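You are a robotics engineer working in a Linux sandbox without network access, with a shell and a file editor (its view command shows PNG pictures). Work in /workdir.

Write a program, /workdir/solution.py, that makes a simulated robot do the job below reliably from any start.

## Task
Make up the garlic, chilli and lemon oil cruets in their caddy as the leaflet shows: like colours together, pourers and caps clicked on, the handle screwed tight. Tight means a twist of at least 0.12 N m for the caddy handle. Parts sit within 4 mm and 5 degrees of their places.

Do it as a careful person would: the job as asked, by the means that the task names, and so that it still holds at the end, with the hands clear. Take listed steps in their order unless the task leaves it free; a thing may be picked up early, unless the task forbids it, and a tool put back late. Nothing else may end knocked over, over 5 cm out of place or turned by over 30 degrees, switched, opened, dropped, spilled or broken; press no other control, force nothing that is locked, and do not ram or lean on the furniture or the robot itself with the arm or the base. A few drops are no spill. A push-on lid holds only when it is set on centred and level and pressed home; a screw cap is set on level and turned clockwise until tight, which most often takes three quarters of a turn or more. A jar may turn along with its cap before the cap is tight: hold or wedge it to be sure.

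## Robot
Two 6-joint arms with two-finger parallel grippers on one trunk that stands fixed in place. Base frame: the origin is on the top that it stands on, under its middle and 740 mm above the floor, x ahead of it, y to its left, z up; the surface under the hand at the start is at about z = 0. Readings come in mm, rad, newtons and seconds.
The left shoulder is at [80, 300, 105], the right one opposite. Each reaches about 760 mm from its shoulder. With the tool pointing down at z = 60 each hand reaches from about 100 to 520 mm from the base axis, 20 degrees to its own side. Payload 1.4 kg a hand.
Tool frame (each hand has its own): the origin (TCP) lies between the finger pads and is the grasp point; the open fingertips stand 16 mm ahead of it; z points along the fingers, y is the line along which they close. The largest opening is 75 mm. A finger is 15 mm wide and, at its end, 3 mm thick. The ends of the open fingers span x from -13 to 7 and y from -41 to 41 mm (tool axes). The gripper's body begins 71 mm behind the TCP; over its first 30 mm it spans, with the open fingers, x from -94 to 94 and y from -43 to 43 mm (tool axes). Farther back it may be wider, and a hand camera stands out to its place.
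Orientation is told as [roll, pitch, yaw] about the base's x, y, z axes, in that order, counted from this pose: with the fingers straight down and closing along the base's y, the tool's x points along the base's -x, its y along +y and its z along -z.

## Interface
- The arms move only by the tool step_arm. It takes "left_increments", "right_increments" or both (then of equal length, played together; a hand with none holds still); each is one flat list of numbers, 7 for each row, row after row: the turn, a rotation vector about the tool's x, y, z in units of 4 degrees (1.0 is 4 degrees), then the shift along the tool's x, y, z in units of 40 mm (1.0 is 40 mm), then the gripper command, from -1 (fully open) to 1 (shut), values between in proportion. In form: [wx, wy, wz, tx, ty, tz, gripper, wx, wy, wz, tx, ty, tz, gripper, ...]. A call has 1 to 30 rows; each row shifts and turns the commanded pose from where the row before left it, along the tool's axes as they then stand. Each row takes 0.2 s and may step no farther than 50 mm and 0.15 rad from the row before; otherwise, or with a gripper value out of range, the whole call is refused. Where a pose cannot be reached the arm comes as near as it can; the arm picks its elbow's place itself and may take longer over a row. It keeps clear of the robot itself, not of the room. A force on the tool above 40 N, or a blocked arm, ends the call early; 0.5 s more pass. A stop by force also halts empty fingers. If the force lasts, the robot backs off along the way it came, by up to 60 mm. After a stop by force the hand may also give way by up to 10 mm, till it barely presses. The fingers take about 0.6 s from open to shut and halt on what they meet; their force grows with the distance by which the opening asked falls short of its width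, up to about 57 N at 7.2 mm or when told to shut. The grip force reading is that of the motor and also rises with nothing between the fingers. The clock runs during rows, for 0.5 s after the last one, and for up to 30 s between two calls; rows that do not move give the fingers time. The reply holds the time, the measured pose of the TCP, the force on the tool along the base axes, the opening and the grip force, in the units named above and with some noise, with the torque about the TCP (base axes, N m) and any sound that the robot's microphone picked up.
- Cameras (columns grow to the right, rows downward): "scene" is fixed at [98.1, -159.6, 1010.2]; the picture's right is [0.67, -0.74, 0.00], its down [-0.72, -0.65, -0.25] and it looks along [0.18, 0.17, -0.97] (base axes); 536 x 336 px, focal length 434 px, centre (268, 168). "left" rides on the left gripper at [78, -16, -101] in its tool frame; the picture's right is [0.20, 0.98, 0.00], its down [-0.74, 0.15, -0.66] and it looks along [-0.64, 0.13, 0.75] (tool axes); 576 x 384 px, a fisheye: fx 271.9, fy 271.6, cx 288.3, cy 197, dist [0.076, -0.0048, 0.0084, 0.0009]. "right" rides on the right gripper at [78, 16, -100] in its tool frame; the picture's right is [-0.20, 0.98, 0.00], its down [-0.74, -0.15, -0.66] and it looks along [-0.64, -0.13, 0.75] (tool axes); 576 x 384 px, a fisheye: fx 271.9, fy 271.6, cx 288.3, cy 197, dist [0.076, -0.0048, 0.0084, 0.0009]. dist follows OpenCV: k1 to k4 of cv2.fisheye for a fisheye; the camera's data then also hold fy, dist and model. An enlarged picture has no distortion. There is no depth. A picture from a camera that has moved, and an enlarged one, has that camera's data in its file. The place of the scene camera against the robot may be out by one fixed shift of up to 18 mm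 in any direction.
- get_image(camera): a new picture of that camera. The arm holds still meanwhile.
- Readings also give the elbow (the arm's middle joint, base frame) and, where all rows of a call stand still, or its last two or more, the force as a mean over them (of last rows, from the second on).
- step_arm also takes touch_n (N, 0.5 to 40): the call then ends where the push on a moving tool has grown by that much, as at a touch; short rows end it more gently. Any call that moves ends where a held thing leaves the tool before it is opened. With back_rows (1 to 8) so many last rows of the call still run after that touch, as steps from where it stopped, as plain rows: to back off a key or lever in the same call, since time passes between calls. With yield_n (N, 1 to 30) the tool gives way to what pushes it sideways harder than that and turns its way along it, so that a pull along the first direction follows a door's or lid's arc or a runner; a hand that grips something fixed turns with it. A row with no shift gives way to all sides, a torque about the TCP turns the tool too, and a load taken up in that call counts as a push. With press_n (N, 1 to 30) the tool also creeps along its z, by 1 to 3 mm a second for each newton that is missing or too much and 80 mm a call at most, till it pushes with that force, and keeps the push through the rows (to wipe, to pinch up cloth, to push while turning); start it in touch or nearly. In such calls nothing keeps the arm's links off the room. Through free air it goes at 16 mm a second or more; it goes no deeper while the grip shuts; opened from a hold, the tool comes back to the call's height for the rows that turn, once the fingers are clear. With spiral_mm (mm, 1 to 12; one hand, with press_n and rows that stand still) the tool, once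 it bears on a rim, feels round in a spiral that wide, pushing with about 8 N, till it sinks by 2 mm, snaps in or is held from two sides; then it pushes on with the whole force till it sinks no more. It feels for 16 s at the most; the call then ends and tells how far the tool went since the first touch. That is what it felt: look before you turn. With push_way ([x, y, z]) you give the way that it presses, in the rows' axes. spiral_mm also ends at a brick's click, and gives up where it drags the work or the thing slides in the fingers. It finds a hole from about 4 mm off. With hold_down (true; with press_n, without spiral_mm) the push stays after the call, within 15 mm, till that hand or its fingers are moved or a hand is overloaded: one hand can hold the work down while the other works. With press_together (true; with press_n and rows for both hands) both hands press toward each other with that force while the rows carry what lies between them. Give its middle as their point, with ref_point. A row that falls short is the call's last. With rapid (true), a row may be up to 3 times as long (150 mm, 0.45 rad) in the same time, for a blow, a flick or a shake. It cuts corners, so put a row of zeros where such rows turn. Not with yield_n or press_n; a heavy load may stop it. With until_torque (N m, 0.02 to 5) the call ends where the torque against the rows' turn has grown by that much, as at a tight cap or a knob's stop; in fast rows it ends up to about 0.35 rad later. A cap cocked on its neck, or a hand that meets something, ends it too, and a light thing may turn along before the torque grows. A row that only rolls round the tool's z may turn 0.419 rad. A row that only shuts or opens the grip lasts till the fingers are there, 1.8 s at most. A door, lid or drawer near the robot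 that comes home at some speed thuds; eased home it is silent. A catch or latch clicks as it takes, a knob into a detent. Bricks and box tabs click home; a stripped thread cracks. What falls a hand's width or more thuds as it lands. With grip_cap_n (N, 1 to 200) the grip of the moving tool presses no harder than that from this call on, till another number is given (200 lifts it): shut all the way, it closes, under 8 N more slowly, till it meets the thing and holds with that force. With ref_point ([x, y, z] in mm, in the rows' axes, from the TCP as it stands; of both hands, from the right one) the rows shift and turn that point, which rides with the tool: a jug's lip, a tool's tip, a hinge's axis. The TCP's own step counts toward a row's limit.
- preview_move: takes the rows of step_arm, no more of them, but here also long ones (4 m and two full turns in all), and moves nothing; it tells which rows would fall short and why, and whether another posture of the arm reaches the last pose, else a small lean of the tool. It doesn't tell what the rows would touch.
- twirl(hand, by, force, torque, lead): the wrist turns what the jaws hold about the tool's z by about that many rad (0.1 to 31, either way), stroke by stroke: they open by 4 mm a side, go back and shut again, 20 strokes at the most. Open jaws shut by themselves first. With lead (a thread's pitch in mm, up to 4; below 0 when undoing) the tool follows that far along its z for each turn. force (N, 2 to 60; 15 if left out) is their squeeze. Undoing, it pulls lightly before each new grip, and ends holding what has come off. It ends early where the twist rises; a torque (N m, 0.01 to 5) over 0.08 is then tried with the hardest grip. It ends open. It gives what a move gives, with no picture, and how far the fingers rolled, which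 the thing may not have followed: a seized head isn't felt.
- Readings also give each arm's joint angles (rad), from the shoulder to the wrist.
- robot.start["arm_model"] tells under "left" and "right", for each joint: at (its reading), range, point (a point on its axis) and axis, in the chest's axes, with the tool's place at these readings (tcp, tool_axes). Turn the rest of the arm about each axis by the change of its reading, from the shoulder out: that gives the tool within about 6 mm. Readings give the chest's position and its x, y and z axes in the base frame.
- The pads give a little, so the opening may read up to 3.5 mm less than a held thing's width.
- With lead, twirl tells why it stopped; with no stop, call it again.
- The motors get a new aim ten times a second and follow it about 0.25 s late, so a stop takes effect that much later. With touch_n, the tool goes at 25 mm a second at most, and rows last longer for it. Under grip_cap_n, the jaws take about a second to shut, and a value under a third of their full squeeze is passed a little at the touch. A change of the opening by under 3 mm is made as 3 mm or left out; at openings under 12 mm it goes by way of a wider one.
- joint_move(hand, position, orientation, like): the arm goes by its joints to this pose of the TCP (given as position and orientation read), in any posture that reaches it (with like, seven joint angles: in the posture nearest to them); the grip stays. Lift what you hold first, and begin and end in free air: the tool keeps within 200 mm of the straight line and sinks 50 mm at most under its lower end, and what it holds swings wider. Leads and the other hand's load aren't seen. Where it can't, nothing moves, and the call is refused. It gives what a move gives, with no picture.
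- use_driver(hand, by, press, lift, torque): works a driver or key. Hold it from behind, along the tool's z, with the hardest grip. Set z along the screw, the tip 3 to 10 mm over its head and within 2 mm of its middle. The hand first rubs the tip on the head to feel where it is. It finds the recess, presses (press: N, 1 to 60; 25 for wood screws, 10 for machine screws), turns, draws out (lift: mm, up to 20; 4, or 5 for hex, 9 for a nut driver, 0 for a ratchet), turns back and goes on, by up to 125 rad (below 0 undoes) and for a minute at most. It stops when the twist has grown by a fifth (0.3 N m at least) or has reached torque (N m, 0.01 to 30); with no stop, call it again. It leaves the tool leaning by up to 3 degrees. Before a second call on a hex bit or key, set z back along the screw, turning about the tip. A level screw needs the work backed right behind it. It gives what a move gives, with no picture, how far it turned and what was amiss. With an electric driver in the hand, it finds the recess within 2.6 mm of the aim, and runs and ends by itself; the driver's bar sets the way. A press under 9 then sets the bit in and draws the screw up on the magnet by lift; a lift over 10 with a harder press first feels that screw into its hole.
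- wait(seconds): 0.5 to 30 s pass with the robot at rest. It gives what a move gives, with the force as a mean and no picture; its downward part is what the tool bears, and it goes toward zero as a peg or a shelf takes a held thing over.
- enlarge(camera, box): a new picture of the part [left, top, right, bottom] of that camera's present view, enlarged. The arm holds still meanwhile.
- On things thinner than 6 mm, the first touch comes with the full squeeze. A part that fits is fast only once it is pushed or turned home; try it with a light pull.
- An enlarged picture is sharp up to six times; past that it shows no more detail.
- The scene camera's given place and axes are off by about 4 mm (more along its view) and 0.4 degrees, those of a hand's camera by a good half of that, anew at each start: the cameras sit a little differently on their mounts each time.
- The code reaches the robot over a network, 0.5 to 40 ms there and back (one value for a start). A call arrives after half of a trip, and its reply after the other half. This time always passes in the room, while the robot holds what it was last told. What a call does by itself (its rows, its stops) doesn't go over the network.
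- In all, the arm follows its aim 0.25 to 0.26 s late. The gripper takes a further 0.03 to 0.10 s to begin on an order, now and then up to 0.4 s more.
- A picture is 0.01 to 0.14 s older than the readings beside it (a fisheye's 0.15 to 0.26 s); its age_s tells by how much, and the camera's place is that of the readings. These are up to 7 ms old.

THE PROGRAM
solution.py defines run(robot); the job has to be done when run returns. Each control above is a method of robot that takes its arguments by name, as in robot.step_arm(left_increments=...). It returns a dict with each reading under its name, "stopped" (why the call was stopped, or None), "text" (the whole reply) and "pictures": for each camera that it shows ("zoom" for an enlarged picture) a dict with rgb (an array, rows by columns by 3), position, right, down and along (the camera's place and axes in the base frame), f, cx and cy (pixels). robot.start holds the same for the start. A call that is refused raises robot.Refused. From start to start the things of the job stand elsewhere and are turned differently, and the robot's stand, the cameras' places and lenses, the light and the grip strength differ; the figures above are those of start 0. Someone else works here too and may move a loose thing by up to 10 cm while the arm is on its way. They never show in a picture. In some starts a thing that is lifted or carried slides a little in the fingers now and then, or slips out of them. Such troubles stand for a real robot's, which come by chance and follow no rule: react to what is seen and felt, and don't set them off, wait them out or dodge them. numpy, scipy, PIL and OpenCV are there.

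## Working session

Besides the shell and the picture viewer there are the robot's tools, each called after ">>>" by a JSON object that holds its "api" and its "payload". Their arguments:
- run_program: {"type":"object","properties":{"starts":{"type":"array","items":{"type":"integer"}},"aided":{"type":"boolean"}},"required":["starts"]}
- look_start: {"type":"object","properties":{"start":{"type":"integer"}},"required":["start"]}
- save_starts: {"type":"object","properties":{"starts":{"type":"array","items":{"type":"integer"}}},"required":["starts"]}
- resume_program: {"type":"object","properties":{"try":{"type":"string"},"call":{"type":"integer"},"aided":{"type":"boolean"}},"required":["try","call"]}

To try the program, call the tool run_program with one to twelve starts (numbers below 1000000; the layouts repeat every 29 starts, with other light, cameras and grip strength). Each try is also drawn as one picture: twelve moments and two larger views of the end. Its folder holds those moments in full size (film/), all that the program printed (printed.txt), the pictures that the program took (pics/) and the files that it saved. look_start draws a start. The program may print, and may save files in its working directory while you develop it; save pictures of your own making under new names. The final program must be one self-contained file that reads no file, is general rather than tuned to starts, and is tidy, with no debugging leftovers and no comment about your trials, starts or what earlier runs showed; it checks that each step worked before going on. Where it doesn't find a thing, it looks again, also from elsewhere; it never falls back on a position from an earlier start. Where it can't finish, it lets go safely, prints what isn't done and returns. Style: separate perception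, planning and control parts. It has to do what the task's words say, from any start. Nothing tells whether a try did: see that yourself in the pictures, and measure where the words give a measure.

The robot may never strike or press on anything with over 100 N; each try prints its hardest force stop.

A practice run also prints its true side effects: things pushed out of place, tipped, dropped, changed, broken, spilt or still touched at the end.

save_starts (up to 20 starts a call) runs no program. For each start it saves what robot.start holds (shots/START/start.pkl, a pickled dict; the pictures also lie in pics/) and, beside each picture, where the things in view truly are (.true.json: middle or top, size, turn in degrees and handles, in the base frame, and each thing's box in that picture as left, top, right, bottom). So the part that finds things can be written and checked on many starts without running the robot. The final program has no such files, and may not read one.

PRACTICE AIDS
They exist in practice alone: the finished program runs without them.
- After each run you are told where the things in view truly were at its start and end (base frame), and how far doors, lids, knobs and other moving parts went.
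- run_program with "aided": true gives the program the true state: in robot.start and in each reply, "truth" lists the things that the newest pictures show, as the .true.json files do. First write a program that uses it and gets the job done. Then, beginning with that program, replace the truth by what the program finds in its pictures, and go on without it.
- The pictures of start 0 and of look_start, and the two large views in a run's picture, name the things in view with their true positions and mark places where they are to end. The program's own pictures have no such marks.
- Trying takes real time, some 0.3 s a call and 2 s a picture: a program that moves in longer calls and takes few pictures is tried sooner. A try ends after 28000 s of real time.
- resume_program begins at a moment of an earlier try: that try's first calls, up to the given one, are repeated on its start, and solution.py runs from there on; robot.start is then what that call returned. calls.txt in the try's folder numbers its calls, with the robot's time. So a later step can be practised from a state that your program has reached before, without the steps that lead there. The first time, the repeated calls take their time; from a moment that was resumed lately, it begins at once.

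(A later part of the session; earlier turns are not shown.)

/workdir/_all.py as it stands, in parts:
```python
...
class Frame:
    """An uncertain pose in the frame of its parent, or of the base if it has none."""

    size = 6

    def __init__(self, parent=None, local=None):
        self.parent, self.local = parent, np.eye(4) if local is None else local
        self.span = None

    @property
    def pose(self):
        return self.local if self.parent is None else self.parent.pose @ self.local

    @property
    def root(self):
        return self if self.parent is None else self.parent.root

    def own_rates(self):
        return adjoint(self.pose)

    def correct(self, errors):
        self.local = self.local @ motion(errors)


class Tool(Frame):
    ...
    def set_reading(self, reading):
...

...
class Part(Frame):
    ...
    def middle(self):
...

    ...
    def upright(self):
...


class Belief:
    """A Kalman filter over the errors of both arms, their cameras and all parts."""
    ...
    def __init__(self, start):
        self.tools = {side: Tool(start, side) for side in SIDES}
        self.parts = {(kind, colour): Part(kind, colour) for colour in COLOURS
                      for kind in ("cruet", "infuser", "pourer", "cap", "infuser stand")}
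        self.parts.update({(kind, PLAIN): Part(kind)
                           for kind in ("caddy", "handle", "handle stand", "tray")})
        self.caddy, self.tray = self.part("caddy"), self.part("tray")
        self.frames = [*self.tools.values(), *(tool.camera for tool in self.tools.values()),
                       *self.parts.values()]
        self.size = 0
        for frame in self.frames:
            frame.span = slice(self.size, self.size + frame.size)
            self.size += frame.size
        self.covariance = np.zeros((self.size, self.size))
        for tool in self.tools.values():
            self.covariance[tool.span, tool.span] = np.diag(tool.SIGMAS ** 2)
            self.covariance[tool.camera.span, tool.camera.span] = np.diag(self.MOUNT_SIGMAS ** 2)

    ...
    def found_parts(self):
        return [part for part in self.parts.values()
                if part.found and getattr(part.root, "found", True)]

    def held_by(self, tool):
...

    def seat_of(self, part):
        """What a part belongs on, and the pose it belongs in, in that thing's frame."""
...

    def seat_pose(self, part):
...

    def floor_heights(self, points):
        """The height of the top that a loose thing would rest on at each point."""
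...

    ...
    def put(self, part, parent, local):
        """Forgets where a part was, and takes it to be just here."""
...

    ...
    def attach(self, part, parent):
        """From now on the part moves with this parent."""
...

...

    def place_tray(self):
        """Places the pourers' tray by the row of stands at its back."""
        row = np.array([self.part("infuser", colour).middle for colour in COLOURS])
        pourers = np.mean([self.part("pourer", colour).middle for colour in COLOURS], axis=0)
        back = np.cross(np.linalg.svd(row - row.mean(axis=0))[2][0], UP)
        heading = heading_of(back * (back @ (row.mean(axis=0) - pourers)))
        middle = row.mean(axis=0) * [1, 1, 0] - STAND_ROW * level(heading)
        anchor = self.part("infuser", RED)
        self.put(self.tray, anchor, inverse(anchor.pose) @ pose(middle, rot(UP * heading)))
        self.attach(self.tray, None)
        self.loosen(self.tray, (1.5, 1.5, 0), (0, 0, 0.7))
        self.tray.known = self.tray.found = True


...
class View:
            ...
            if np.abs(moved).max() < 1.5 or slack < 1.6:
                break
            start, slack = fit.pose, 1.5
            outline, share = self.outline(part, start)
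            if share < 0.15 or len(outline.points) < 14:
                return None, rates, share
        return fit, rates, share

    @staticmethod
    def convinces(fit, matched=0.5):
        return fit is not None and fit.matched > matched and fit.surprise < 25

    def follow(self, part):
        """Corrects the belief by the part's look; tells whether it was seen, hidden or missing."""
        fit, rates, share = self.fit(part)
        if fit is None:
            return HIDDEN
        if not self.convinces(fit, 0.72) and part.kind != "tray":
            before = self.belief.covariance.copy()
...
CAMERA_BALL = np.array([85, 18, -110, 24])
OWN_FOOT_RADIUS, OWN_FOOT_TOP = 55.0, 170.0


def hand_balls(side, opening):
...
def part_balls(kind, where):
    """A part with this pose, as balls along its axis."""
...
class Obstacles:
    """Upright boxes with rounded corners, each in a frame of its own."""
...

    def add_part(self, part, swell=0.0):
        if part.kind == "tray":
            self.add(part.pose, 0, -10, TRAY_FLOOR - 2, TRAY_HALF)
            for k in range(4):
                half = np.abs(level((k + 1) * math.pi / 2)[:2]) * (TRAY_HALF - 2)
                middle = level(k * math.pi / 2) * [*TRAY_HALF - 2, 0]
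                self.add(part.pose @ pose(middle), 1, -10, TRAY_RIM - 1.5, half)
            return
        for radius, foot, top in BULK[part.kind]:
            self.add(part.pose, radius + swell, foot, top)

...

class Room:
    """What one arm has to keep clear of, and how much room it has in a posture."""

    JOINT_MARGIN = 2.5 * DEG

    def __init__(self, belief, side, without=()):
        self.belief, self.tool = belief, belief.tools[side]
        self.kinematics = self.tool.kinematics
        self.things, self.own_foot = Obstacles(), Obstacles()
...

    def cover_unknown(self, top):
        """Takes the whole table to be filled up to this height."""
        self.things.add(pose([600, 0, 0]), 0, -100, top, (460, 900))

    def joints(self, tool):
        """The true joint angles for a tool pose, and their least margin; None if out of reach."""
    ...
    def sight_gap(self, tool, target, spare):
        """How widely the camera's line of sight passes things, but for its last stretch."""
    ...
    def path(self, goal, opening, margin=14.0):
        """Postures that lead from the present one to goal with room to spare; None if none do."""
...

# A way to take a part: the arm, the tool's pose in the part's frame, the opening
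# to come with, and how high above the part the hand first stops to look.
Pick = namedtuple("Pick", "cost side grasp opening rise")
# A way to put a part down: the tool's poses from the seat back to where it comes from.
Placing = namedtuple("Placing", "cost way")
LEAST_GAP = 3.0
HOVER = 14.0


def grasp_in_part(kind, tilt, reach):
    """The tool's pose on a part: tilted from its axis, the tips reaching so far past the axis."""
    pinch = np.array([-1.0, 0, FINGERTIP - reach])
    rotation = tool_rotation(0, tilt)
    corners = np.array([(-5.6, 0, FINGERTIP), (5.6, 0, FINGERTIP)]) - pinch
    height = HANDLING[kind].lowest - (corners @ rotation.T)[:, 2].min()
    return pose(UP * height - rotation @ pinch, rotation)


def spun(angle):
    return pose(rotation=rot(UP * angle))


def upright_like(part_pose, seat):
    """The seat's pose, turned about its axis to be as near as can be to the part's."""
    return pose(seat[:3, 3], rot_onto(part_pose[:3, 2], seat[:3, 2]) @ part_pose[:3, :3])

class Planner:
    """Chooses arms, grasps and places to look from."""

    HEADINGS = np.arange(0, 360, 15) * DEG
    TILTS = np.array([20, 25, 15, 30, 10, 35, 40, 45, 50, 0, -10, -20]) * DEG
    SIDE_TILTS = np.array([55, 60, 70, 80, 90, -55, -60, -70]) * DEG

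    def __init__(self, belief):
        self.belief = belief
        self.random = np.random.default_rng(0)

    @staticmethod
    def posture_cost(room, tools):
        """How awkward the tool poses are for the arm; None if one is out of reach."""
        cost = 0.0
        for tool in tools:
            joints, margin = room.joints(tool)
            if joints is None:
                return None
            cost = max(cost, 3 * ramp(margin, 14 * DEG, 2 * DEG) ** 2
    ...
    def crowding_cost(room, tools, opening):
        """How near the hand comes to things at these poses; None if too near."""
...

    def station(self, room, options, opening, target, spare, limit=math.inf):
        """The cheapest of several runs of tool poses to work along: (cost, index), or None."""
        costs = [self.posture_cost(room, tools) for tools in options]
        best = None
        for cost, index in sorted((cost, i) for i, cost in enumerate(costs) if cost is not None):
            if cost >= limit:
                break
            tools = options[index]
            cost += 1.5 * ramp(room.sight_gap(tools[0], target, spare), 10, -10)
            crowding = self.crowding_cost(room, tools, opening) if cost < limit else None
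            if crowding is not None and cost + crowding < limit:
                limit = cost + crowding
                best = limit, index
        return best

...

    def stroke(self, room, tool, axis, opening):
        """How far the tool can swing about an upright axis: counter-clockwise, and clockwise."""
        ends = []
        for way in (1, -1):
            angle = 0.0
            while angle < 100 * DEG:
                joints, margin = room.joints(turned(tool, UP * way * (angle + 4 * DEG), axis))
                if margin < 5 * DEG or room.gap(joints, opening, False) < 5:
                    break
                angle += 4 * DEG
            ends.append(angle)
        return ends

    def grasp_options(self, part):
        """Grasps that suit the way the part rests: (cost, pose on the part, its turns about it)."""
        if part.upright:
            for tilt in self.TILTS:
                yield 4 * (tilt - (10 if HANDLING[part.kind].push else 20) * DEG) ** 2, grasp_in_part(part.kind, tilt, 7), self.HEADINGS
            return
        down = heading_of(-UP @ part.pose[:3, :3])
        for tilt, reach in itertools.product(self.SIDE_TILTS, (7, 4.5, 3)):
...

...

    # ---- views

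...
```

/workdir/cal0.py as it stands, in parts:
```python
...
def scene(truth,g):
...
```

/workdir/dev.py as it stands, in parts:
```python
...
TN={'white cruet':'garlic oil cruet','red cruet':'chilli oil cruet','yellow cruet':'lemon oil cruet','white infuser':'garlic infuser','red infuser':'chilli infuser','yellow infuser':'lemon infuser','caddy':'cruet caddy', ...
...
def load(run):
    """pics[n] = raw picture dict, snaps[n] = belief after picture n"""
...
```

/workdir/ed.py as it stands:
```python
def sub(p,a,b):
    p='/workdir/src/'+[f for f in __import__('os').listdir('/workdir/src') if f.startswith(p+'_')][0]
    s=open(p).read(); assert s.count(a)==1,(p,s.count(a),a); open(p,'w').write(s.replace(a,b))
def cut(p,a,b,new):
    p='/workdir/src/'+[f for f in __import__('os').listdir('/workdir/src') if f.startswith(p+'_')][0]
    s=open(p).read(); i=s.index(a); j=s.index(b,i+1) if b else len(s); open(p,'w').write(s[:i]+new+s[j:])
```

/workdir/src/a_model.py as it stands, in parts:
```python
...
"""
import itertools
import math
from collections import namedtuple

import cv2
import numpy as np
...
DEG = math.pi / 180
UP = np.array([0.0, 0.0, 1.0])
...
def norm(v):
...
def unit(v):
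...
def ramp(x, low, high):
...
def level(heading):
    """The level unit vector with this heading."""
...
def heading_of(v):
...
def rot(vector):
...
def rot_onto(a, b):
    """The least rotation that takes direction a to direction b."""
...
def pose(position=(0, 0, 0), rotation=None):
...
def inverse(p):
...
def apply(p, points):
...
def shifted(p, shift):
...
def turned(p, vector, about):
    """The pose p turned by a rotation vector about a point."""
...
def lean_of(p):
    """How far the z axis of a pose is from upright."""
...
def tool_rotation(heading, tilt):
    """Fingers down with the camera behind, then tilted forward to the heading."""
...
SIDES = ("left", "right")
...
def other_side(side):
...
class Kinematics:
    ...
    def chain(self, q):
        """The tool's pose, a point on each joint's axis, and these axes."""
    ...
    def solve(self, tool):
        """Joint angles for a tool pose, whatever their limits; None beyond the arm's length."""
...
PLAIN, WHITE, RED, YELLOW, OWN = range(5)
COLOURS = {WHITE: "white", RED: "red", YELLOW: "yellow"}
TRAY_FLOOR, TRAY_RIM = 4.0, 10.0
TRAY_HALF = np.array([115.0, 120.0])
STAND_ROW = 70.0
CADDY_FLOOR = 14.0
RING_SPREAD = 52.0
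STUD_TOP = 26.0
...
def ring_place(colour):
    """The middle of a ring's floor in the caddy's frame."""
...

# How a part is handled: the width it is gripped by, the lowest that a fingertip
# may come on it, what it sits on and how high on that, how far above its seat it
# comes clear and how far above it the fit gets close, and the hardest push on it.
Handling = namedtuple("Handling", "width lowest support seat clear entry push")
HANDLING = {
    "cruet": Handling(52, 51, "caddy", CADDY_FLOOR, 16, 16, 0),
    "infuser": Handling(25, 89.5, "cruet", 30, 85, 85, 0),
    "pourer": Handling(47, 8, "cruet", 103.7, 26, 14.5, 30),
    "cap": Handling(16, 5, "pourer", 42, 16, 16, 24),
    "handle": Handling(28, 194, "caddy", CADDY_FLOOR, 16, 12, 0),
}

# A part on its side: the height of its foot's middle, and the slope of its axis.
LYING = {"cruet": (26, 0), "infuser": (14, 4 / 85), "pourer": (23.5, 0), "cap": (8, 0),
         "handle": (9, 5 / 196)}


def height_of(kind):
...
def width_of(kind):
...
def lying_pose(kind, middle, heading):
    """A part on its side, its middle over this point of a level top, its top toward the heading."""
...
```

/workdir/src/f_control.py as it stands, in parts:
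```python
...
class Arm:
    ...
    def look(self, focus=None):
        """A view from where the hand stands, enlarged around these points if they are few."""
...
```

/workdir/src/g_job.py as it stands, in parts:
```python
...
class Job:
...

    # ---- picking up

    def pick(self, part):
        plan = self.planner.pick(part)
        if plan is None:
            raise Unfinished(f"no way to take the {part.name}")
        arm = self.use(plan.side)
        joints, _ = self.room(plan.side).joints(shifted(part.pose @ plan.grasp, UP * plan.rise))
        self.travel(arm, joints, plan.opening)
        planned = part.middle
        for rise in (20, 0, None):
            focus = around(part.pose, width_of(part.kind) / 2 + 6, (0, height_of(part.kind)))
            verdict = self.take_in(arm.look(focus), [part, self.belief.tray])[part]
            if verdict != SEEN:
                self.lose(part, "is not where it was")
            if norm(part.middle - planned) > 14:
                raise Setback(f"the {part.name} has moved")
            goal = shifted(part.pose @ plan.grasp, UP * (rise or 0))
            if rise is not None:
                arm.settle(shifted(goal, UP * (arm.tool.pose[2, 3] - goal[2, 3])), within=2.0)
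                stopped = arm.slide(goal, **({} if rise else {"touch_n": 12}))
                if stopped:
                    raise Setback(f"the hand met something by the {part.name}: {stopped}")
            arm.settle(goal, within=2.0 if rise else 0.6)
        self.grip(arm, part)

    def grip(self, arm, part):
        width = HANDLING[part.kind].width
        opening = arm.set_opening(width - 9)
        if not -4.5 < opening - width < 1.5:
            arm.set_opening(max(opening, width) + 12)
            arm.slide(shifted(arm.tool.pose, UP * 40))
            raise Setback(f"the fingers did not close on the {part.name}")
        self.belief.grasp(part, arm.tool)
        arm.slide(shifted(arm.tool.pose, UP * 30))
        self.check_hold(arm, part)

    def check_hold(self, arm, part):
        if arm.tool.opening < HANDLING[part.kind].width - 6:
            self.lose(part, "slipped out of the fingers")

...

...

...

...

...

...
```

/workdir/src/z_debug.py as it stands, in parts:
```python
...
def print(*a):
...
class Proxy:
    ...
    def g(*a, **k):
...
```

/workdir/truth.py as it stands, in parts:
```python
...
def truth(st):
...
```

```bash
cd /workdir
cat t2.py truth.py; python3 - <<'E'
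import pickle,numpy as np
from truth import truth
s=pickle.load(open('shots/1/start.pkl','rb'))
print(np.round(np.degrees(s['arm_model']['left']['range'])).tolist())
for k in range(29):
    t=truth(k); f=lambda n:'%4.0f %4.0f'%tuple(t[n]['centre'][:2]) if n in t else '   ?    ?'
    print(k,'cad',f('cruet caddy'),'%4.0f'%t['cruet caddy']['yaw'],'ctray',f('cruet tray'),'ptray',f('pourer tray'),'inf',f('garlic infuser'),'ycap',f('yellow spout cap'),t.get('yellow spout cap',{}).get('yaw'),t.get('yellow spout cap',{}).get('tilt'),'hdl',f('caddy handle'))
E
```

```text
from dev import *
def fake(st):
    S=pickle.load(open(f'shots/{st}/start.pkl','rb'));B=Belief(S);T=truth(st)
    for p in B.parts.values():
        n=TN.get(p.name.replace(' stand',''))
        if n not in T: continue
        t=T[n];c=np.array(t['centre'])
        if p.kind=='tray':W=pose(c*[1,1,0],rot(UP*(t['yaw']+90)*DEG))
        elif p.kind=='caddy':W=pose(c*[1,1,0],rot(UP*(t['yaw']+90)*DEG))
        elif t['tilt']>45:W=lying_pose('cap',c*[1,1,0]+UP*(4 if c[2]>10 else 0),t['yaw']*DEG+(0 if len(sys.argv)<3 else float(sys.argv[2])*DEG))
        else:W=pose([*c[:2],4])
        B.put(p,None,W);p.known=p.found=True
    if not B.tray.found:
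        c=np.mean([B.part('infuser',c).middle for c in COLOURS],0);B.put(B.tray,None,pose([c[0]-70,c[1],0]));B.tray.known=B.tray.found=True
    return B
def park(B,side):
    t=B.tools[side];t.set_reading(t.kinematics.chain(Planner.parking(Room(B,side)))[0])
def describe(T):
    x=T[:3,2];return 'tilt %.0f to %.0f cam %.0f'%(np.degrees(np.arccos(-x[2])),np.degrees(heading_of(x)),np.degrees(heading_of(-T[:3,0])))
if __name__=='__main__':
  for st in eval(sys.argv[1]):
    B=fake(st);PL=Planner(B);out=[];t0=time.time()
    for s in SIDES:park(B,s)
    for k in('cruet','infuser','pourer','cap','handle'):
        for c in (COLOURS if k!='handle' else [PLAIN]):
            p=B.part(k,c);pk=PL.pick(p);sup,loc=B.seat_of(p)
            if pk is None: out.append(p.name+' NONE')
            else:
                t=B.tools[pk.side];room=Room(B,pk.side);q=room.joints(shifted(p.pose@pk.grasp,UP*pk.rise))[0];pa=room.path(q,pk.opening)
                t.set_reading(shifted(p.pose@pk.grasp,UP*30));B.put(p,t,inverse(pk.grasp));room=Room(B,pk.side)
                pl=PL.placing(room,p,pk.grasp,sup.pose@loc,HANDLING[k].depth);q=room.joints(shifted(pl[1]@pk.grasp,UP*(HANDLING[k].depth+30)))[0];pb=room.path(q,HANDLING[k].width)
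                out.append('%s%s:%s%.0f/%.1f/%s%s'%(p.name[0],k[:2],pk.side[0],np.degrees(np.arccos(-pk.grasp[2,2])),pk.cost,'X' if pa is None else len(pa),'X' if pb is None else len(pb)))
                park(B,pk.side)
            B.put(p,sup,loc)
    print(st,'%.0fs'%(time.time()-t0),' '.join(out),flush=True)
import json,glob
def truth(st):
    T={}
    for s in (st%29+58,st%29+29,st%29):
        for f in glob.glob(f'/workdir/shots/{s}/pics/*.true.json'):
            for t in json.load(open(f))['things']:T[t['name']]=t
    return T
[[-148.0, 173.0], [-88.0, 118.0], [0.0, 0.0], [2.0, 175.0], [-88.0, 88.0], [2.0, 178.0], [-118.0, 118.0]]
0 cad  247  145   76 ctray  338  386 ptray  320 -105 inf  390 -180 ycap  279 -241 -93.0 90 hdl  402  437
1 cad  251  138   -3 ctray  320  385 ptray  320 -105 inf  390 -180 ycap  248 -149 -61.0 90 hdl  385  435
2 cad  183  116    0 ctray  270  334 ptray    ?    ? inf  340 -230 ycap  173 -227 168.0 90 hdl  337  381
3 cad  336  141  -76 ctray  320  385 ptray    ?    ? inf  390 -180 ycap  223 -180 -144.0 90 hdl  385  435
4 cad  294  166  103 ctray  320  385 ptray  320 -105 inf  390 -180 ycap  235 -206 -35.0 90 hdl  385  435
5 cad  372   93  -20 ctray  320  335 ptray  320 -155 inf  390 -230 ycap  222 -247 -114.0 90 hdl  385  385
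6 cad  301  136  179 ctray  326  379 ptray    ?    ? inf  390 -180 ycap  270 -263 -102.0 90 hdl  395  423
7 cad  279   53 -166 ctray  332  292 ptray  320 -205 inf  390 -280 ycap  222 -279 113.0 90 hdl  391  349
8 cad  287   92 -107 ctray  272  341 ptray    ?    ? inf  340 -230 ycap  220 -312 90.0 90 hdl  331  398
9 cad  276  152  -29 ctray  320  385 ptray    ?    ? inf  390 -180 ycap  193 -184 -175.0 90 hdl  385  435
10 cad  318   66   91 ctray  321  313 ptray  320 -155 inf  390 -230 ycap  246 -255 -93.0 90 hdl  392  353
11 cad  325  150  -88 ctray  313  377 ptray  320 -105 inf  390 -180 ycap  237 -144 -52.0 90 hdl  382  421
12 cad  305  142  176 ctray  328  376 ptray  317 -103 inf  389 -176 ycap  265 -137 51.0 90 hdl  401  413
13 cad  344  181  -88 ctray  324  390 ptray  320 -105 inf  390 -180 ycap  253 -194 35.0 90 hdl  389  440
14 cad  285   89  -89 ctray  290  327 ptray  270 -155 inf  340 -230 ycap  179 -194 -115.0 90 hdl  351  382
15 cad  383  153  109 ctray  320  385 ptray  315 -119 inf  384 -195 ycap  254 -161 -94.0 90 hdl  385  435
16 cad  228  148   81 ctray  277  372 ptray    ?    ? inf  340 -180 ycap  198 -241 -92.0 90 hdl  341  423
17 cad  325  140 -101 ctray  321  376 ptray  318 -110 inf  388 -185 ycap  258 -215 99.0 90 hdl  389  423
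18 cad  269   35 -174 ctray    ?    ? ptray  320 -205 inf  390 -280 ycap  246 -275 -90.0 0 hdl  402  340
19 cad  346  151  101 ctray  318  386 ptray  318 -101 inf  387 -177 ycap  259 -183 19.0 90 hdl  385  434
20 cad  241  164  173 ctray  324  388 ptray  316 -117 inf  389 -190 ycap  237 -157 -83.0 90 hdl  389  437
21 cad  275  150   58 ctray  320  385 ptray    ?    ? inf  390 -180 ycap  218 -183 -42.0 90 hdl  385  435
22 cad  233 -155  177 ctray  328   82 ptray  317 -418 inf  386 -494 ycap  219 -520 165.0 90 hdl  384  143
23 cad  175   91    3 ctray  279  315 ptray    ?    ? inf  340 -230 ycap  185 -243 -120.0 90 hdl  349  357
24 cad  367  167 -171 ctray  320  385 ptray  320 -105 inf  390 -180 ycap  225 -138 -174.0 90 hdl  385  435
25 cad  270  100  -90 ctray  277  313 ptray    ?    ? inf  340 -230 ycap  142 -241 -16.0 90 hdl  342  363
26 cad  192   47   24 ctray  269  286 ptray    ?    ? inf  340 -280 ycap  199 -359 85.0 90 hdl  337  332
27 cad  346  125  -89 ctray  314  367 ptray    ?    ? inf  384 -192 ycap  215 -199 -13.0 90 hdl  384  410
28 cad  181  -14  -14 ctray    ?    ? ptray  270 -255 inf  340 -330 ycap  201 -355 88.0 90 hdl  335  286
```

```bash
cd /workdir; ls shots/5/pics; python3 - <<'E'
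import cv2,json,glob,numpy as np
out=[]
for s in (1,2,5,13,22,28):
    f=glob.glob(f'shots/{s}/pics/*scene.png')[0];im=cv2.imread(f);c=json.load(open(f[:-4]+'.json'))
    P=np.array(c['position']);R=np.array([c['right'],c['down'],c['along']])
    im=cv2.resize(im,None,fx=1.2,fy=1.2)
    pr=lambda p:tuple(np.round(1.2*((R@(p-P))[:2]/(R@(p-P))[2]*c['f']+[c['cx'],c['cy']])).astype(int).tolist())
    for x in range(0,801,200):
        cv2.line(im,pr(np.array([x,-600,0])),pr(np.array([x,800,0])),(0,255,0),1);cv2.putText(im,'x%d'%x,pr(np.array([x,0,0])),0,.4,(255,255,0))
    for y in range(-600,801,200):
        cv2.line(im,pr(np.array([0,y,0])),pr(np.array([800,y,0])),(0,255,0),1);cv2.putText(im,'y%d'%y,pr(np.array([100,y,0])),0,.4,(0,255,255))
    cv2.putText(im,str(s),(5,15),0,.6,(255,255,255));out.append(im)
cv2.imwrite('view/m.png',np.vstack([np.hstack(out[i:i+2]) for i in (0,2,4)]))
E
```

```text
000_left.json
000_left.png
000_left.true.json
000_right.json
000_right.png
000_right.true.json
000_scene.json
000_scene.png
000_scene.true.json
```

View /workdir/view/m.png

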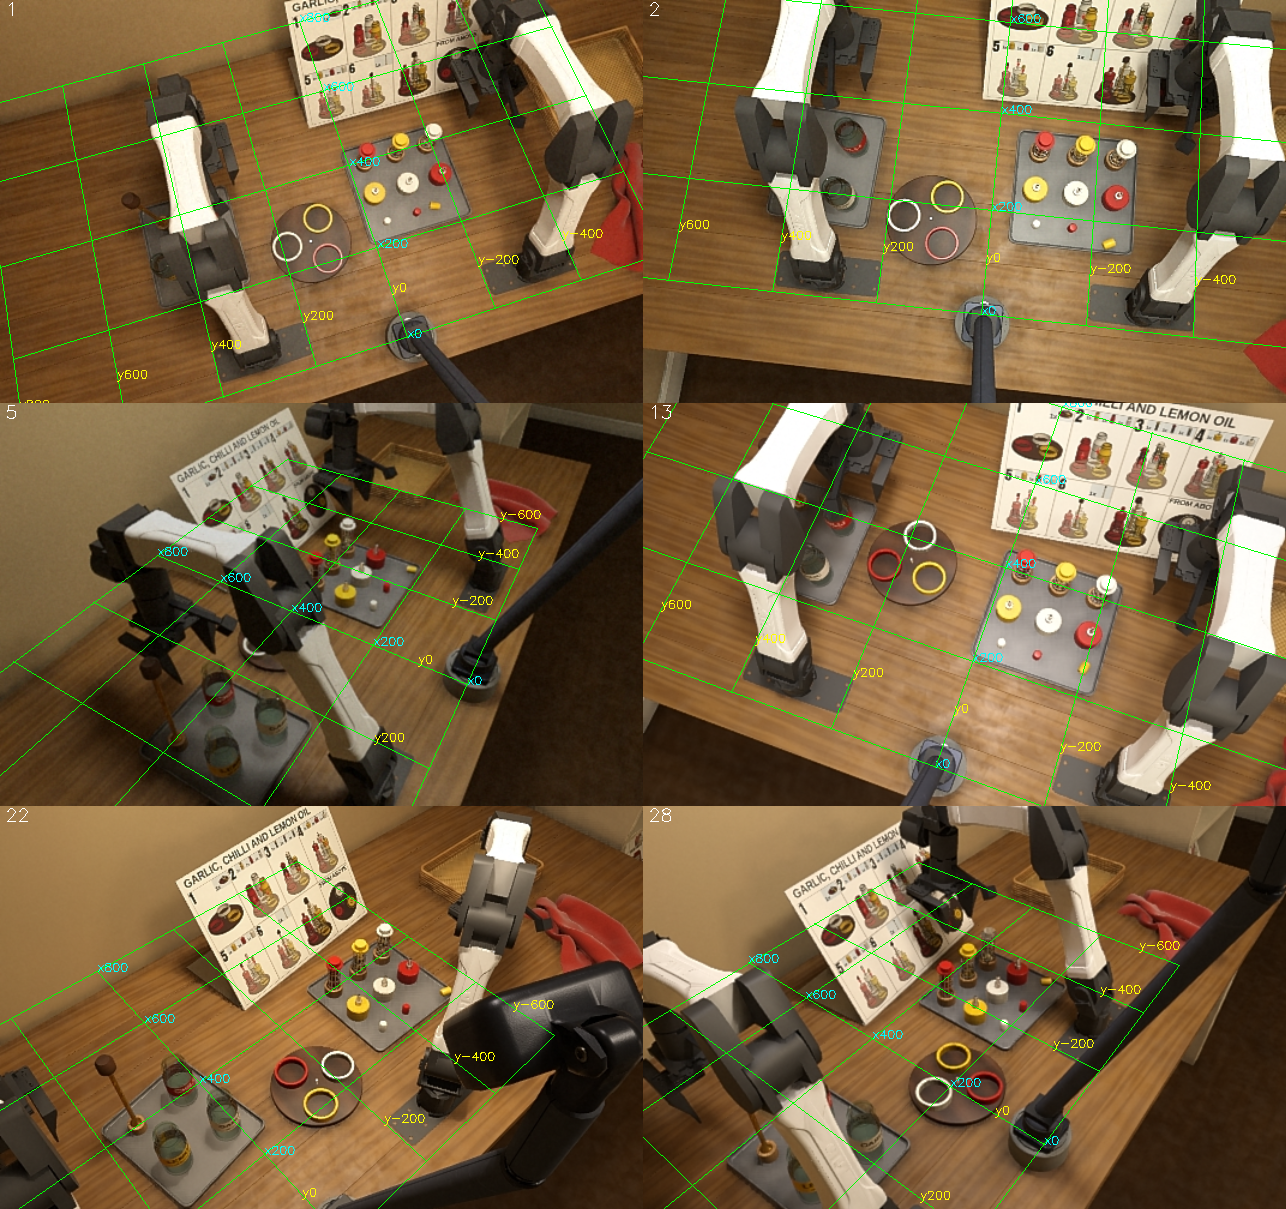

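```bash
cd /workdir; cp -r src src_bak3; python3 - <<'E'
from ed import *
# ---------- model
sub('a','''import itertools
import math
from collections import namedtuple
''','''import itertools
import math
from collections import namedtuple
from contextlib import contextmanager
''')
cut('a','# How a part is handled','# A part on its side','''# How a part is handled: the width it is gripped by, the lowest that a fingertip
# may come on it, what it sits on and how high on that, how far above its seat it
# comes clear and how far above it the fit gets close, the hardest push on it, the
# lean from which it rights itself, and the heights about its seat worth a look.
Handling = namedtuple("Handling", "width lowest support seat clear entry push rights sight")
HANDLING = {
    "cruet": Handling(52, 51, "caddy", CADDY_FLOOR, 16, 16, 0, 0, (0, 16)),
    "infuser": Handling(25, 89.5, "cruet", 30, 85, 85, 0, 0, (0, 85)),
    "pourer": Handling(47, 8, "cruet", 103.7, 26, 14.5, 30, 14 * DEG, (-65, 0)),
    "cap": Handling(16, 5, "pourer", 42, 16, 16, 24, 16 * DEG, (-42, 0)),
    "handle": Handling(28, 194, "caddy", CADDY_FLOOR, 16, 12, 0, 0, (0, 55)),
}
THREAD_LENGTH, THREAD_PITCH = 4.0, 1.0
TIGHT_TWIST = 0.2

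''')
sub('a','''STAND_ROW = 70.0
''','''STAND_ROW = 70.0
CRUET_TRAY_RADIUS = 152.0
''')
# ---------- belief
sub('c','''    @property
    def held(self):''','''    @property
    def top(self):
        """The height that it reaches to, or would on a tray if it has not been seen."""
        if not self.known:
            return TRAY_FLOOR + height_of(self.kind)
        return self.middle[2] + height_of(self.kind) / 2

    @property
    def located(self):
        """Whether it is found, and so is all that it sits on."""
        return self.found and getattr(self.parent, "located", True)

    @property
    def held(self):''')
sub('c','''        return [part for part in self.parts.values()
                if part.found and getattr(part.root, "found", True)]
''','''        return [part for part in self.parts.values() if part.located]
''')
sub('c','''        self.caddy, self.tray = self.part("caddy"), self.part("tray")
''','''        self.caddy, self.tray = self.part("caddy"), self.part("tray")
        self.cruet_tray = None
''')
sub('c','''    def place_tray(self):
        """Places the pourers' tray by the row of stands at its back."""
''','''    def place_trays(self):
        """Places the trays and the stands by the parts that stand on them."""
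        for part in self.parts.values():
            if part.kind.endswith("stand"):
                self.put(part, self.part(part.kind.split()[0], part.colour), pose())
                self.attach(part, None)
                part.known = part.found = True
        self.cruet_tray = np.mean([part.middle * [1, 1, 0] for part in self.parts.values()
                                   if part.kind in ("cruet", "handle")], axis=0)
''')
# ---------- plan
sub('e','''    def add_part(self, part, swell=0.0):
        if part.kind == "tray":
            self.add(part.pose, 0, -10, TRAY_FLOOR - 2, TRAY_HALF)
''','''    def add_part(self, part):
        if part.kind == "tray":
''')
sub('e','radius + swell, foot, top)','radius, foot, top)')
cut('e','class Room:','    def cover_unknown','''def parking_joints(kinematics):
    """A posture high up and out of the way on the arm's own side."""
    azimuth = 0.45 * np.sign(kinematics.base[1])
    place = kinematics.base * [1, 1, 0] + 190 * level(azimuth) + UP * 300
    return kinematics.solve(pose(place, tool_rotation(azimuth, 36 * DEG)))


class Room:
    """What one arm has to keep clear of, and how much room it has in a posture.

    With alone, the other arm is taken to be parked, wherever it is now.
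    """

    JOINT_MARGIN = 2.5 * DEG

    def __init__(self, belief, side, without=(), alone=False):
        self.belief, self.tool = belief, belief.tools[side]
        self.kinematics = self.tool.kinematics
        self.things, self.own_foot = Obstacles(), Obstacles()
        self.own_foot.add(pose([*self.kinematics.base[:2], 0]), OWN_FOOT_RADIUS, 0, OWN_FOOT_TOP)
        self.add_fixtures()
        other = belief.tools[other_side(side)]
        self.add_arm(other.kinematics, parking_joints(other.kinematics) if alone else other.joints)
        for part in belief.found_parts():
            if part not in without and part.root is not self.tool:
                self.things.add_part(part)
        held = belief.held_by(self.tool)
        self.load = np.zeros((0, 4)) if held is None else part_balls(held.kind, held.local)

    def add_fixtures(self):
        """The table, the camera's pole, the wall, and what stands behind and beyond the tray."""
        add, tray = self.things.add, self.belief.tray
        add(pose(), 5000, -500, -2)
        add(pose(), 55, 0, 1000)
        add(pose([WALL + 100, 0, 0]), 0, 0, 1000, (100, 2000))
        if tray.known:
            x, y, _ = tray.middle
            add(tray.pose, 0, -10, TRAY_FLOOR - 2, TRAY_HALF)
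            add(pose([x + 345, y - 75, 0], rot([0, 0.3, 0])), 0, -100, 340, (191, 250))
            add(pose([400, y - 600, 0]), 0, 0, 70, (500, 300))
        else:
            add(pose([620, -280, 0], rot([0, 0.3, 0])), 0, -100, 340, (191, 400))

    def add_arm(self, kinematics, joints):
        tool, points, _ = kinematics.chain(joints)
        for a, b in zip([points[0] * [1, 1, 0], *points[1:4]], points[1:5]):
            self.things.add(pose(a, rot_onto(UP, unit(b - a))), 60, -40, norm(b - a) + 40)
        self.things.add(tool @ pose([5, 0, 0]), 20, -200, 20, (90, 45))

''')
sub('e','OWN_FOOT_RADIUS, OWN_FOOT_TOP = 55.0, 170.0\n','OWN_FOOT_RADIUS, OWN_FOOT_TOP = 55.0, 170.0\nWALL = 660.0\n')
cut('e','# A way to take a part','def grasp_in_part','''# A way to take a part: the arm, the tool's pose in the part's frame, the opening
# to come with, how high above the part the hand first stops to look, and the
# rests on the table that it may be brought to (None if it goes to its seat).
Pick = namedtuple("Pick", "cost side grasp opening rise rests")
# A pose on the table in which a part may be left, and the cost of going on from there.
Rest = namedtuple("Rest", "cost pose")
# A way to put a part down: the tool's poses from the end back to where it comes from.
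Placing = namedtuple("Placing", "cost way")
LEAST_GAP = 3.0
HOVER = 14.0


@contextmanager
def supposing(part, where):
    """Lets a part rest in this pose for the time being."""
    before = part.parent, part.local
    part.parent, part.local = None, where
    try:
        yield
    finally:
        part.parent, part.local = before


''')
cut('e','class Planner:','    @staticmethod\n    def posture_cost','''class Planner:
    """Chooses arms, grasps, places to put things and places to look from."""

    HEADINGS = np.arange(0, 360, 15) * DEG
    TILTS = np.array([20, 25, 15, 30, 10, 35, 40, 45, 50, 0, -10, -20]) * DEG
    SIDE_TILTS = np.array([55, -50, -45, 60, -55, 65, -60, 75, -75, 90, -90]) * DEG

    def __init__(self, belief):
        self.belief = belief
        self.random = np.random.default_rng(0)

''')
cut('e','    def station(','    def stroke(','''    def station(self, room, options, opening, spare, limit):
        """The cheapest of the options (cost, tool poses, point to see): (cost, index), or None."""
        ranked = []
        for index, (cost, tools, _) in enumerate(options):
            awkward = self.posture_cost(room, tools) if cost < limit else None
            if awkward is not None:
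                ranked.append((cost + awkward, index))
        best = None
        for cost, index in sorted(ranked):
            if cost >= limit:
                break
            _, tools, target = options[index]
            cost += 1.5 * ramp(room.sight_gap(tools[0], target, spare), 10, -10)
            crowding = self.crowding_cost(room, tools, opening) if cost < limit else None
            if crowding is not None and cost + crowding < limit:
                limit = cost + crowding
                best = limit, index
        return best

    # ---- putting down

    def ways_to_seat(self, room, part, grasp):
        """The handle comes in sideways between two cruets, the other parts from above."""
        handling, seat = HANDLING[part.kind], self.belief.seat_pose(part)
        top = UP * (handling.clear + HOVER)
        tracks = [[0 * top, top / 3, 2 * top / 3, top]]
        if part.kind == "handle":
            gaps = [seat[:3, :3] @ -unit(ring_place(colour) * [1, 1, 0]) for colour in COLOURS]
            tracks = [[0 * top, top, top + 50 * gap, top + 105 * gap] for gap in gaps]
            tracks = [track for track in tracks if room.things.gaps(
                part_balls(part.kind, shifted(seat, track[-1]))).min() > 8]
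        for track, heading in itertools.product(tracks, self.HEADINGS):
            yield (0, [shifted(seat @ spun(heading) @ grasp, shift) for shift in track],
                   apply(seat, UP * handling.entry))

    def ways_to_rest(self, part, grasp, rests):
        """A squat part may be let go leaning, where the hand could not stand it upright."""
        most, radius = HANDLING[part.kind].rights, HANDLING[part.kind].width / 2
        for rest in rests:
            ends = [(0, rest.pose)]
            if lean_of(rest.pose) < 25 * DEG:
                ends = [(2 * share ** 2, rest.pose @ spun(heading) @ pose(
                    UP * radius * abs(math.sin(share * most)), rot(grasp[:3, 1] * share * most)))
                    for share in ((0, -0.4, 0.4, -0.7, 0.7, -1, 1) if most else (0,))
                    for heading in self.HEADINGS]
            for cost, end in ends:
                yield (cost + rest.cost, [shifted(end @ grasp, UP * up) for up in (0, 20, 45)],
                       end[:3, 3])

    def placing(self, room, part, grasp, rests, limit=math.inf):
        """The best way to bring a part in this grasp to one of the rests, or else its seat."""
        options = list(self.ways_to_seat(room, part, grasp) if rests is None
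                       else self.ways_to_rest(part, grasp, rests))
        best = self.station(room, options, HANDLING[part.kind].width + 10, 38, limit)
        return best and Placing(best[0], options[best[1]][1])

    def free_spots(self, part):
        """Clear spots on the pourers' tray or between the trays, the roomiest first."""
        belief, things = self.belief, Obstacles()
        x, y = np.meshgrid(np.arange(170, 341, 10.0),
                           np.arange(belief.tray.middle[1] - 60, belief.cruet_tray[1], 10))
        spots = np.column_stack([x.ravel(), y.ravel(), np.zeros(x.size)])
        spots[:, 2] = belief.floor_heights(spots)
        things.add(pose(belief.cruet_tray), CRUET_TRAY_RADIUS, 0, TRAY_RIM)
        for tool in belief.tools.values():
            things.add(pose(tool.kinematics.base * [1, 1, 0]), 100, 0, TRAY_RIM)
        for other in belief.found_parts():
            if other is not part:
                things.add_part(other)
        gaps = things.gaps(np.column_stack([spots + UP * 4, np.zeros(len(spots))]))
        merits = np.minimum(gaps, 80) - 0.03 * np.linalg.norm(spots - part.middle, axis=1)
        merits[gaps < width_of(part.kind) / 2 + 14] = -math.inf
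        while merits.max() > -math.inf:
            spot = spots[merits.argmax()]
            merits[np.linalg.norm(spots - spot, axis=1) < 45] = -math.inf
            yield spot

    def useful_rests(self, part, poses, onward_rests, count):
        """The first few of the poses from which the part can be taken on."""
        rests = []
        for where in poses:
            with supposing(part, where):
                onward = self.pick(part, onward_rests)
            if onward:
                rests.append(Rest(onward.cost, where))
            if len(rests) == count:
                break
        return [rest._replace(cost=rest.cost - min(r.cost for r in rests)) for rest in rests]

    def lying_poses(self, part):
        """The lying part, moved to a free spot and turned every way."""
        under = part.middle * [1, 1, 0]
        under[2] = self.belief.floor_heights(under[None])[0]
        for spot in itertools.islice(self.free_spots(part), 2):
            for heading in self.HEADINGS[::2]:
                yield shifted(turned(part.pose, UP * heading, under), spot - under)

''')
cut('e','    def grasp_options(','    # ---- views','''    # ---- picking up

    def grasp_options(self, part):
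        """Grasps that suit the way the part rests: (cost, pose on the part, its turns about it)."""
        if part.upright:
            best_tilt = (10 if HANDLING[part.kind].push else 20) * DEG
            for tilt in self.TILTS:
                yield 4 * (tilt - best_tilt) ** 2, grasp_in_part(part.kind, tilt, 7), self.HEADINGS
            return
        down = heading_of(-UP @ part.pose[:3, :3])
        for tilt, reach in itertools.product(self.SIDE_TILTS, (6, 4.5)):
            yield (0.3 * (6 - reach), grasp_in_part(part.kind, tilt, reach),
                   [down + (0 if tilt > 0 else math.pi)])

    def picking(self, room, part, grasp, turns, limit):
        """The best way for one arm to come at a part with this grasp, or None."""
        best = None
        rise = 45.0 if not part.upright else max(45.0, height_of(part.kind) - grasp[2, 3] + 30)
        target = apply(part.pose, UP * grasp[2, 3])
        options = [(0, [shifted(part.pose @ spun(turn) @ grasp, UP * up)
                        for up in (0, 10, 25, rise)], target) for turn in turns]
        for spare, extra in ((16, 0), (11, 0.5), (7, 1.5)):
            opening = HANDLING[part.kind].width + spare + 5 * (part.kind == "infuser")
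            found = self.station(room, options, opening, 38, limit - extra)
            if found:
                limit = found[0] + extra
                best = Pick(limit, room.tool.side, spun(turns[found[1]]) @ grasp, opening, rise,
                            None)
        return best

    def pick(self, part, rests):
        """The best pick after which the same hand can bring the part to a rest or its seat."""
        best = None
        for side in SIDES:
            room, room_after = (Room(self.belief, side, gone, alone=True) for gone in ([], [part]))
            for cost, grasp, turns in self.grasp_options(part):
                limit = (best.cost if best else math.inf) - cost
                pick = self.picking(room, part, grasp, turns, limit)
                placing = pick and self.placing(room_after, part, grasp, rests, limit - pick.cost)
                if placing:
                    best = pick._replace(cost=cost + pick.cost + placing.cost, rests=rests)
        return best

    def next_pick(self, part):
        """The pick that gets a part on: to its seat if it can, else to a better rest.

        A lying cap or pourer is stood up first. A lying part that no hand can take
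        on is first turned round.
        """
        must_stand = not part.upright and HANDLING[part.kind].rights > 0
        pick = None if must_stand else self.pick(part, None)
        if pick or part.kind == "handle" and part.upright:
            return pick
        rests = None
        if part.upright or must_stand:
            spots = itertools.islice(self.free_spots(part), 12)
            rests = self.useful_rests(part, map(pose, spots), None, 4)
            pick = self.pick(part, rests)
        if part.upright or pick and pick.cost < self.AWKWARD:
            return pick
        turns = self.useful_rests(part, self.lying_poses(part), rests, 8)
        return self.pick(part, turns) or pick

''')
sub('e','''    def __init__(self, belief):
        self.belief = belief
        self.random''','''    AWKWARD = 9.0

    def __init__(self, belief):
        self.belief = belief
        self.random''')
sub('e',''' * DEG

    AWKWARD''',''' * DEG
    AWKWARD''')
cut('e','''
    @staticmethod
    def parking(room)''',None,'')
E
cat > t2.py <<'E'
from dev import *
def fake(st,flip=0):
    S=pickle.load(open(f'shots/{st}/start.pkl','rb'));B=Belief(S);T=truth(st)
    for p in B.parts.values():
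        n=TN.get(p.name)
        if n not in T or p.kind=='tray': continue
        t=T[n];c=np.array(t['centre'])
        if p.kind=='caddy':W=pose(c*[1,1,0],rot(UP*(t['yaw']+90)*DEG))
        elif t['tilt']>45:W=lying_pose('cap',c*[1,1,0]+UP*(4 if c[2]>10 else 0),(t['yaw']+flip)*DEG)
        else:W=pose([*c[:2],4])
        B.put(p,None,W);p.known=p.found=True
    B.place_trays()
    return B
def park(B,side):
    t=B.tools[side];t.set_reading(t.kinematics.chain(parking_joints(t.kinematics))[0])
def tilt(g): return np.degrees(np.arctan2(g[2,0]*-1,-g[2,2]))
if __name__=='__main__':
  for st in eval(sys.argv[1]):
    B=fake(st,float(sys.argv[2]) if len(sys.argv)>2 else 0);PL=Planner(B);out=[];t0=time.time()
    for s in SIDES:park(B,s)
    for k in('cruet','infuser','pourer','cap','handle'):
        for c in (COLOURS if k!='handle' else [PLAIN]):
          p=B.part(k,c);sup,loc=B.seat_of(p)
          if len(sys.argv)>3 and p.upright: B.put(p,sup,loc);continue
          for n in range(4):
            pk=PL.next_pick(p)
            if pk is None: out.append(p.name+' NONE');break
            t=B.tools[pk.side];room=Room(B,pk.side);q=room.joints(shifted(p.pose@pk.grasp,UP*pk.rise))[0];pa=room.path(q,pk.opening)
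            t.set_reading(shifted(p.pose@pk.grasp,UP*30));B.put(p,t,inverse(pk.grasp));room=Room(B,pk.side)
            pl=PL.placing(room,p,pk.grasp,pk.rests);q=room.joints(pl.way[-1])[0];pb=room.path(q,HANDLING[k].width)
            s='%s%s:%s%.0f/%.0f%s%s'%(p.name[0],k[:2],pk.side[0],tilt(pk.grasp),pk.cost,'X' if pa is None else '','Y' if pb is None else '')
            if k=='handle': s+=' str%s'%np.degrees(PL.stroke(Room(B,pk.side,[p]),pl.way[0],B.caddy.middle,38)).round()
            park(B,pk.side)
            if pk.rests is None: out.append(s);break
            e=pl.way[0]@inverse(pk.grasp);out.append(s+'>%s l%.0f'%(e[:2,3].round(),np.degrees(lean_of(e))))
            B.put(p,None,pose([*e[:2,3],B.floor_heights(e[None,:3,3])[0]]) if lean_of(e)<.5 else e)
          B.put(p,sup,loc)
    print(st,'%.0fs'%(time.time()-t0),' '.join(out),flush=True)
E
(OMP_NUM_THREADS=1 python3 t2.py "range(0,29,2)" > /tmp/a.txt 2>&1 & OMP_NUM_THREADS=1 python3 t2.py "range(1,29,2)" > /tmp/b.txt 2>&1; wait); cat /tmp/a.txt /tmp/b.txt | sort -n
```

```text
0 21s wcr:l20/0 rcr:l20/0 ycr:l20/0 win:r40/3 rin:l30/2 yin:l30/2 wpo:l20/0 rpo:r25/1 ypo:l15/0 wca:l25/0 rca:l20/0 yca:r55/3>[290. -85.] l6 yca:l20/0 hha:l35/1 str[68. 32.]
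1 19s wcr:l20/0 rcr:l20/0 ycr:l20/0 win:r45/3 rin:l30/2 yin:l30/2 wpo:l15/0 rpo:r25/1 ypo:l15/0 wca:l25/0 rca:l25/0 yca:r55/3>[290. -85.] l6 yca:l20/0 hha:l35/0 str[60. 44.]
2 51s wcr:l20/0 rcr:l20/0 ycr:l20/0 win:r40/3 rin:r30/2 yin:l35/2 wpo:l20/0 rpo:r20/0 ypo:l15/0 wca:l30/1 rca:l25/0 yellow cap NONE hha:l35/0 str[36. 56.]
3 52s wcr:l20/0 rcr:l20/0 ycr:l20/0 win:l45/3 rin:l30/2 yin:l30/2 wpo:l20/0 rpo:l30/1 ypo:l15/0 wca:l25/0 rca:l20/0 yellow cap NONE hha:l35/0 str[28. 84.]
4 48s wcr:l20/0 rcr:l20/0 ycr:l20/0 win:r40/3 rin:l30/2 yin:l30/2 wpo:l15/0 rpo:l30/1 ypo:l15/0 wca:l25/0 rca:l20/0 yellow cap NONE hha:l35/0 str[72. 36.]
5 44s wcr:l20/0 rcr:l20/0 ycr:l20/0 win:r50/3 rin:l30/2 yin:l40/3 wpo:l25/1 rpo:r25/1 ypo:l20/0 wca:l25/0 rca:l20/0 yellow cap NONE hha:l35/0 str[72. 40.]
6 21s wcr:l20/0 rcr:l20/0 ycr:l20/0 win:r35/2 rin:l30/2 yin:l30/2 wpo:l15/0 rpo:l30/1 ypo:l15/0 wca:l20/0 rca:l20/0 yca:r55/3>[290. -85.] l6 yca:l25/0 hha:l35/1 str[24. 88.]
7 40s wcr:l20/0 rcr:l20/0 ycr:l20/0 win:r30/2 rin:r35/2 yin:r30/2 wpo:r20/0 rpo:r25/1 ypo:l20/0 wca:r25/0 rca:l25/0 yellow cap NONE hha:l35/0 str[84. 28.]
8 21s wcr:l20/0 rcr:l20/0 ycr:l20/0 win:r35/2 rin:l30/2 yin:r30/2 wpo:l20/0 rpo:r30/1 ypo:l15/0 wca:l25/0 rca:l20/0 yca:r60/4>[270. -95.] l11 yca:l20/0 hha:l30/0 str[40. 64.]
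9 37s wcr:l20/0 rcr:l20/0 ycr:l20/0 win:l45/3 rin:l35/2 yin:l30/2 wpo:l15/0 rpo:r25/1 ypo:l15/0 wca:l20/0 rca:l25/0 yellow cap NONE hha:l35/0 str[76. 28.]
10 23s wcr:l20/0 rcr:l20/0 ycr:l20/0 win:r30/2 rin:l30/2 yin:l40/3 wpo:r20/0 rpo:r20/1 ypo:l15/0 wca:l20/0 rca:l25/0 yca:r65/5>[ 290. -135.] l16 yca:l20/0 hha:l30/0 str[68. 36.]
11 15s wcr:l20/0 rcr:l20/0 ycr:l20/0 win:l45/3 rin:l30/2 yin:l30/2 wpo:l15/0 rpo:l30/1 ypo:l15/0 wca:l20/0 rca:l20/0 yca:r55/3>[170.  85.] l6 yca:l20/0 hha:l30/0 str[36. 68.]
12 20s wcr:l20/0 rcr:l20/0 ycr:l20/0 win:r35/2 rin:l30/2 yin:l30/2 wpo:l15/0 rpo:l30/1 ypo:l15/0 wca:l20/0 rca:l20/0 yca:l60/4>[290. -73.] l11 yca:l25/0 hha:l35/1 str[28. 84.]
13 16s wcr:l20/0 rcr:l20/0 ycr:l20/0 win:l45/3 rin:l30/2 yin:l30/2 wpo:l20/0 rpo:l30/1 ypo:l15/0 wca:l25/0 rca:l20/0 yca:r65/6>[290. -85.] l16 yca:l20/0 hha:l30/0 str[44. 60.]
14 29s wcr:l20/0 rcr:l20/0 ycr:l20/0 win:r40/3 rin:l30/2 yin:r30/2 wpo:l20/0 rpo:r25/1 ypo:l15/0 wca:l25/0 rca:l20/0 yellow cap NONE hha:l35/0 str[28. 84.]
15 18s wcr:l20/0 rcr:l20/0 ycr:l20/0 win:l45/3 rin:l30/2 yin:l35/2 wpo:l15/0 rpo:l30/1 ypo:l15/0 wca:l20/0 rca:l25/0 yca:r55/3>[290. -89.] l6 yca:l20/0 hha:l30/0 str[68. 36.]
16 24s wcr:l20/0 rcr:l20/0 ycr:l20/0 win:r35/2 rin:l30/2 yin:l30/2 wpo:l20/0 rpo:r25/1 ypo:l15/0 wca:r30/1 rca:l20/0 yca:r55/3>[210. -45.] l6 yca:l25/0 hha:l40/1 str[76. 24.]
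17 13s wcr:l20/0 rcr:l20/0 ycr:l20/0 win:l45/3 rin:l30/2 yin:l30/2 wpo:l20/0 rpo:l30/1 ypo:l15/0 wca:l25/0 rca:l20/0 yca:r55/3>[170.  80.] l6 yca:l20/0 hha:l30/0 str[48. 56.]
18 14s wcr:l20/0 rcr:l20/0 ycr:l20/0 win:r30/2 rin:r35/2 yin:r30/2 wpo:r15/0 rpo:r25/1 ypo:r20/0 wca:r25/0 rca:l25/0 yca:r25/0 hha:l35/0 str[88. 24.]
19 20s wcr:l20/0 rcr:l20/0 ycr:l20/0 win:r40/3 rin:l30/2 yin:l30/2 wpo:l15/0 rpo:l30/1 ypo:l15/0 wca:l20/0 rca:l25/0 yca:r65/6>[290. -81.] l16 yca:l20/0 hha:l35/0 str[76. 36.]
20 21s wcr:l20/0 rcr:l20/0 ycr:l20/0 win:r35/2 rin:l30/2 yin:r45/3 wpo:l15/0 rpo:l30/1 ypo:l20/0 wca:l20/0 rca:l20/0 yca:r55/3>[290. -87.] l6 yca:l30/1 hha:l40/1 str[20. 80.]
21 43s wcr:l20/0 rcr:l20/0 ycr:l20/0 win:r45/3 rin:l30/2 yin:l30/2 wpo:l20/0 rpo:r25/1 ypo:l15/0 wca:l25/0 rca:l20/0 yellow cap NONE hha:l40/1 str[20. 88.]
22 38s wcr:r20/0 rcr:l20/0 ycr:l20/0 win:r40/3 rin:r30/2 yin:r35/2 wpo:r20/0 rpo:r15/0 ypo:r20/0 wca:r25/0 rca:r20/0 yellow cap NONE hha:l40/1 str[52. 32.]
23 45s wcr:l20/0 rcr:l20/0 ycr:l20/0 win:r35/2 rin:r30/2 yin:r30/2 wpo:l20/0 rpo:r20/0 ypo:l15/0 wca:l25/0 rca:l25/0 yellow cap NONE hha:l35/0 str[32. 68.]
24 59s wcr:l20/0 rcr:l20/0 ycr:l20/0 win:r45/3 rin:l30/2 yin:l30/2 wpo:l20/0 rpo:l30/1 ypo:l15/0 wca:l25/0 rca:l25/0 yca:l75/4>[ 301. -134.] l90 yca:l55/3>[290. -85.] l6 yca:l20/0 hha:l35/1 str[24. 88.]
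25 41s wcr:l20/0 rcr:l20/0 ycr:l20/0 win:r40/3 rin:l30/2 yin:r30/2 wpo:l20/0 rpo:r30/1 ypo:l15/0 wca:l20/0 rca:l25/0 yellow cap NONE hha:l35/0 str[28. 84.]
26 18s wcr:l20/0 rcr:l20/0 ycr:l20/0 win:r30/2 rin:r30/2 yin:r30/2 wpo:r20/0 rpo:r15/0 ypo:l15/0 wca:r25/0 rca:r20/0 yca:r60/4>[ 240. -185.] l11 yca:l20/0 hha:l35/1 str[20. 80.]
27 21s wcr:l20/0 rcr:l20/0 ycr:l20/0 win:l45/3 rin:l30/2 yin:r35/2 wpo:l20/0 rpo:l30/1 ypo:l15/0 wca:l25/0 rca:l20/0 yca:r60/4>[180.  82.] l11 yca:l20/0 hha:l30/0 str[36. 68.]
28 15s wcr:l20/0 rcr:l20/0Y ycr:l20/0 win:r30/2 rin:r30/2 yin:r30/2 wpo:r20/0 rpo:r15/0 ypo:r15/0 wca:l20/0 rca:r20/0 yca:r55/3>[ 240. -235.] l6 yca:r20/0 hha:l30/0 str[20. 60.]
```

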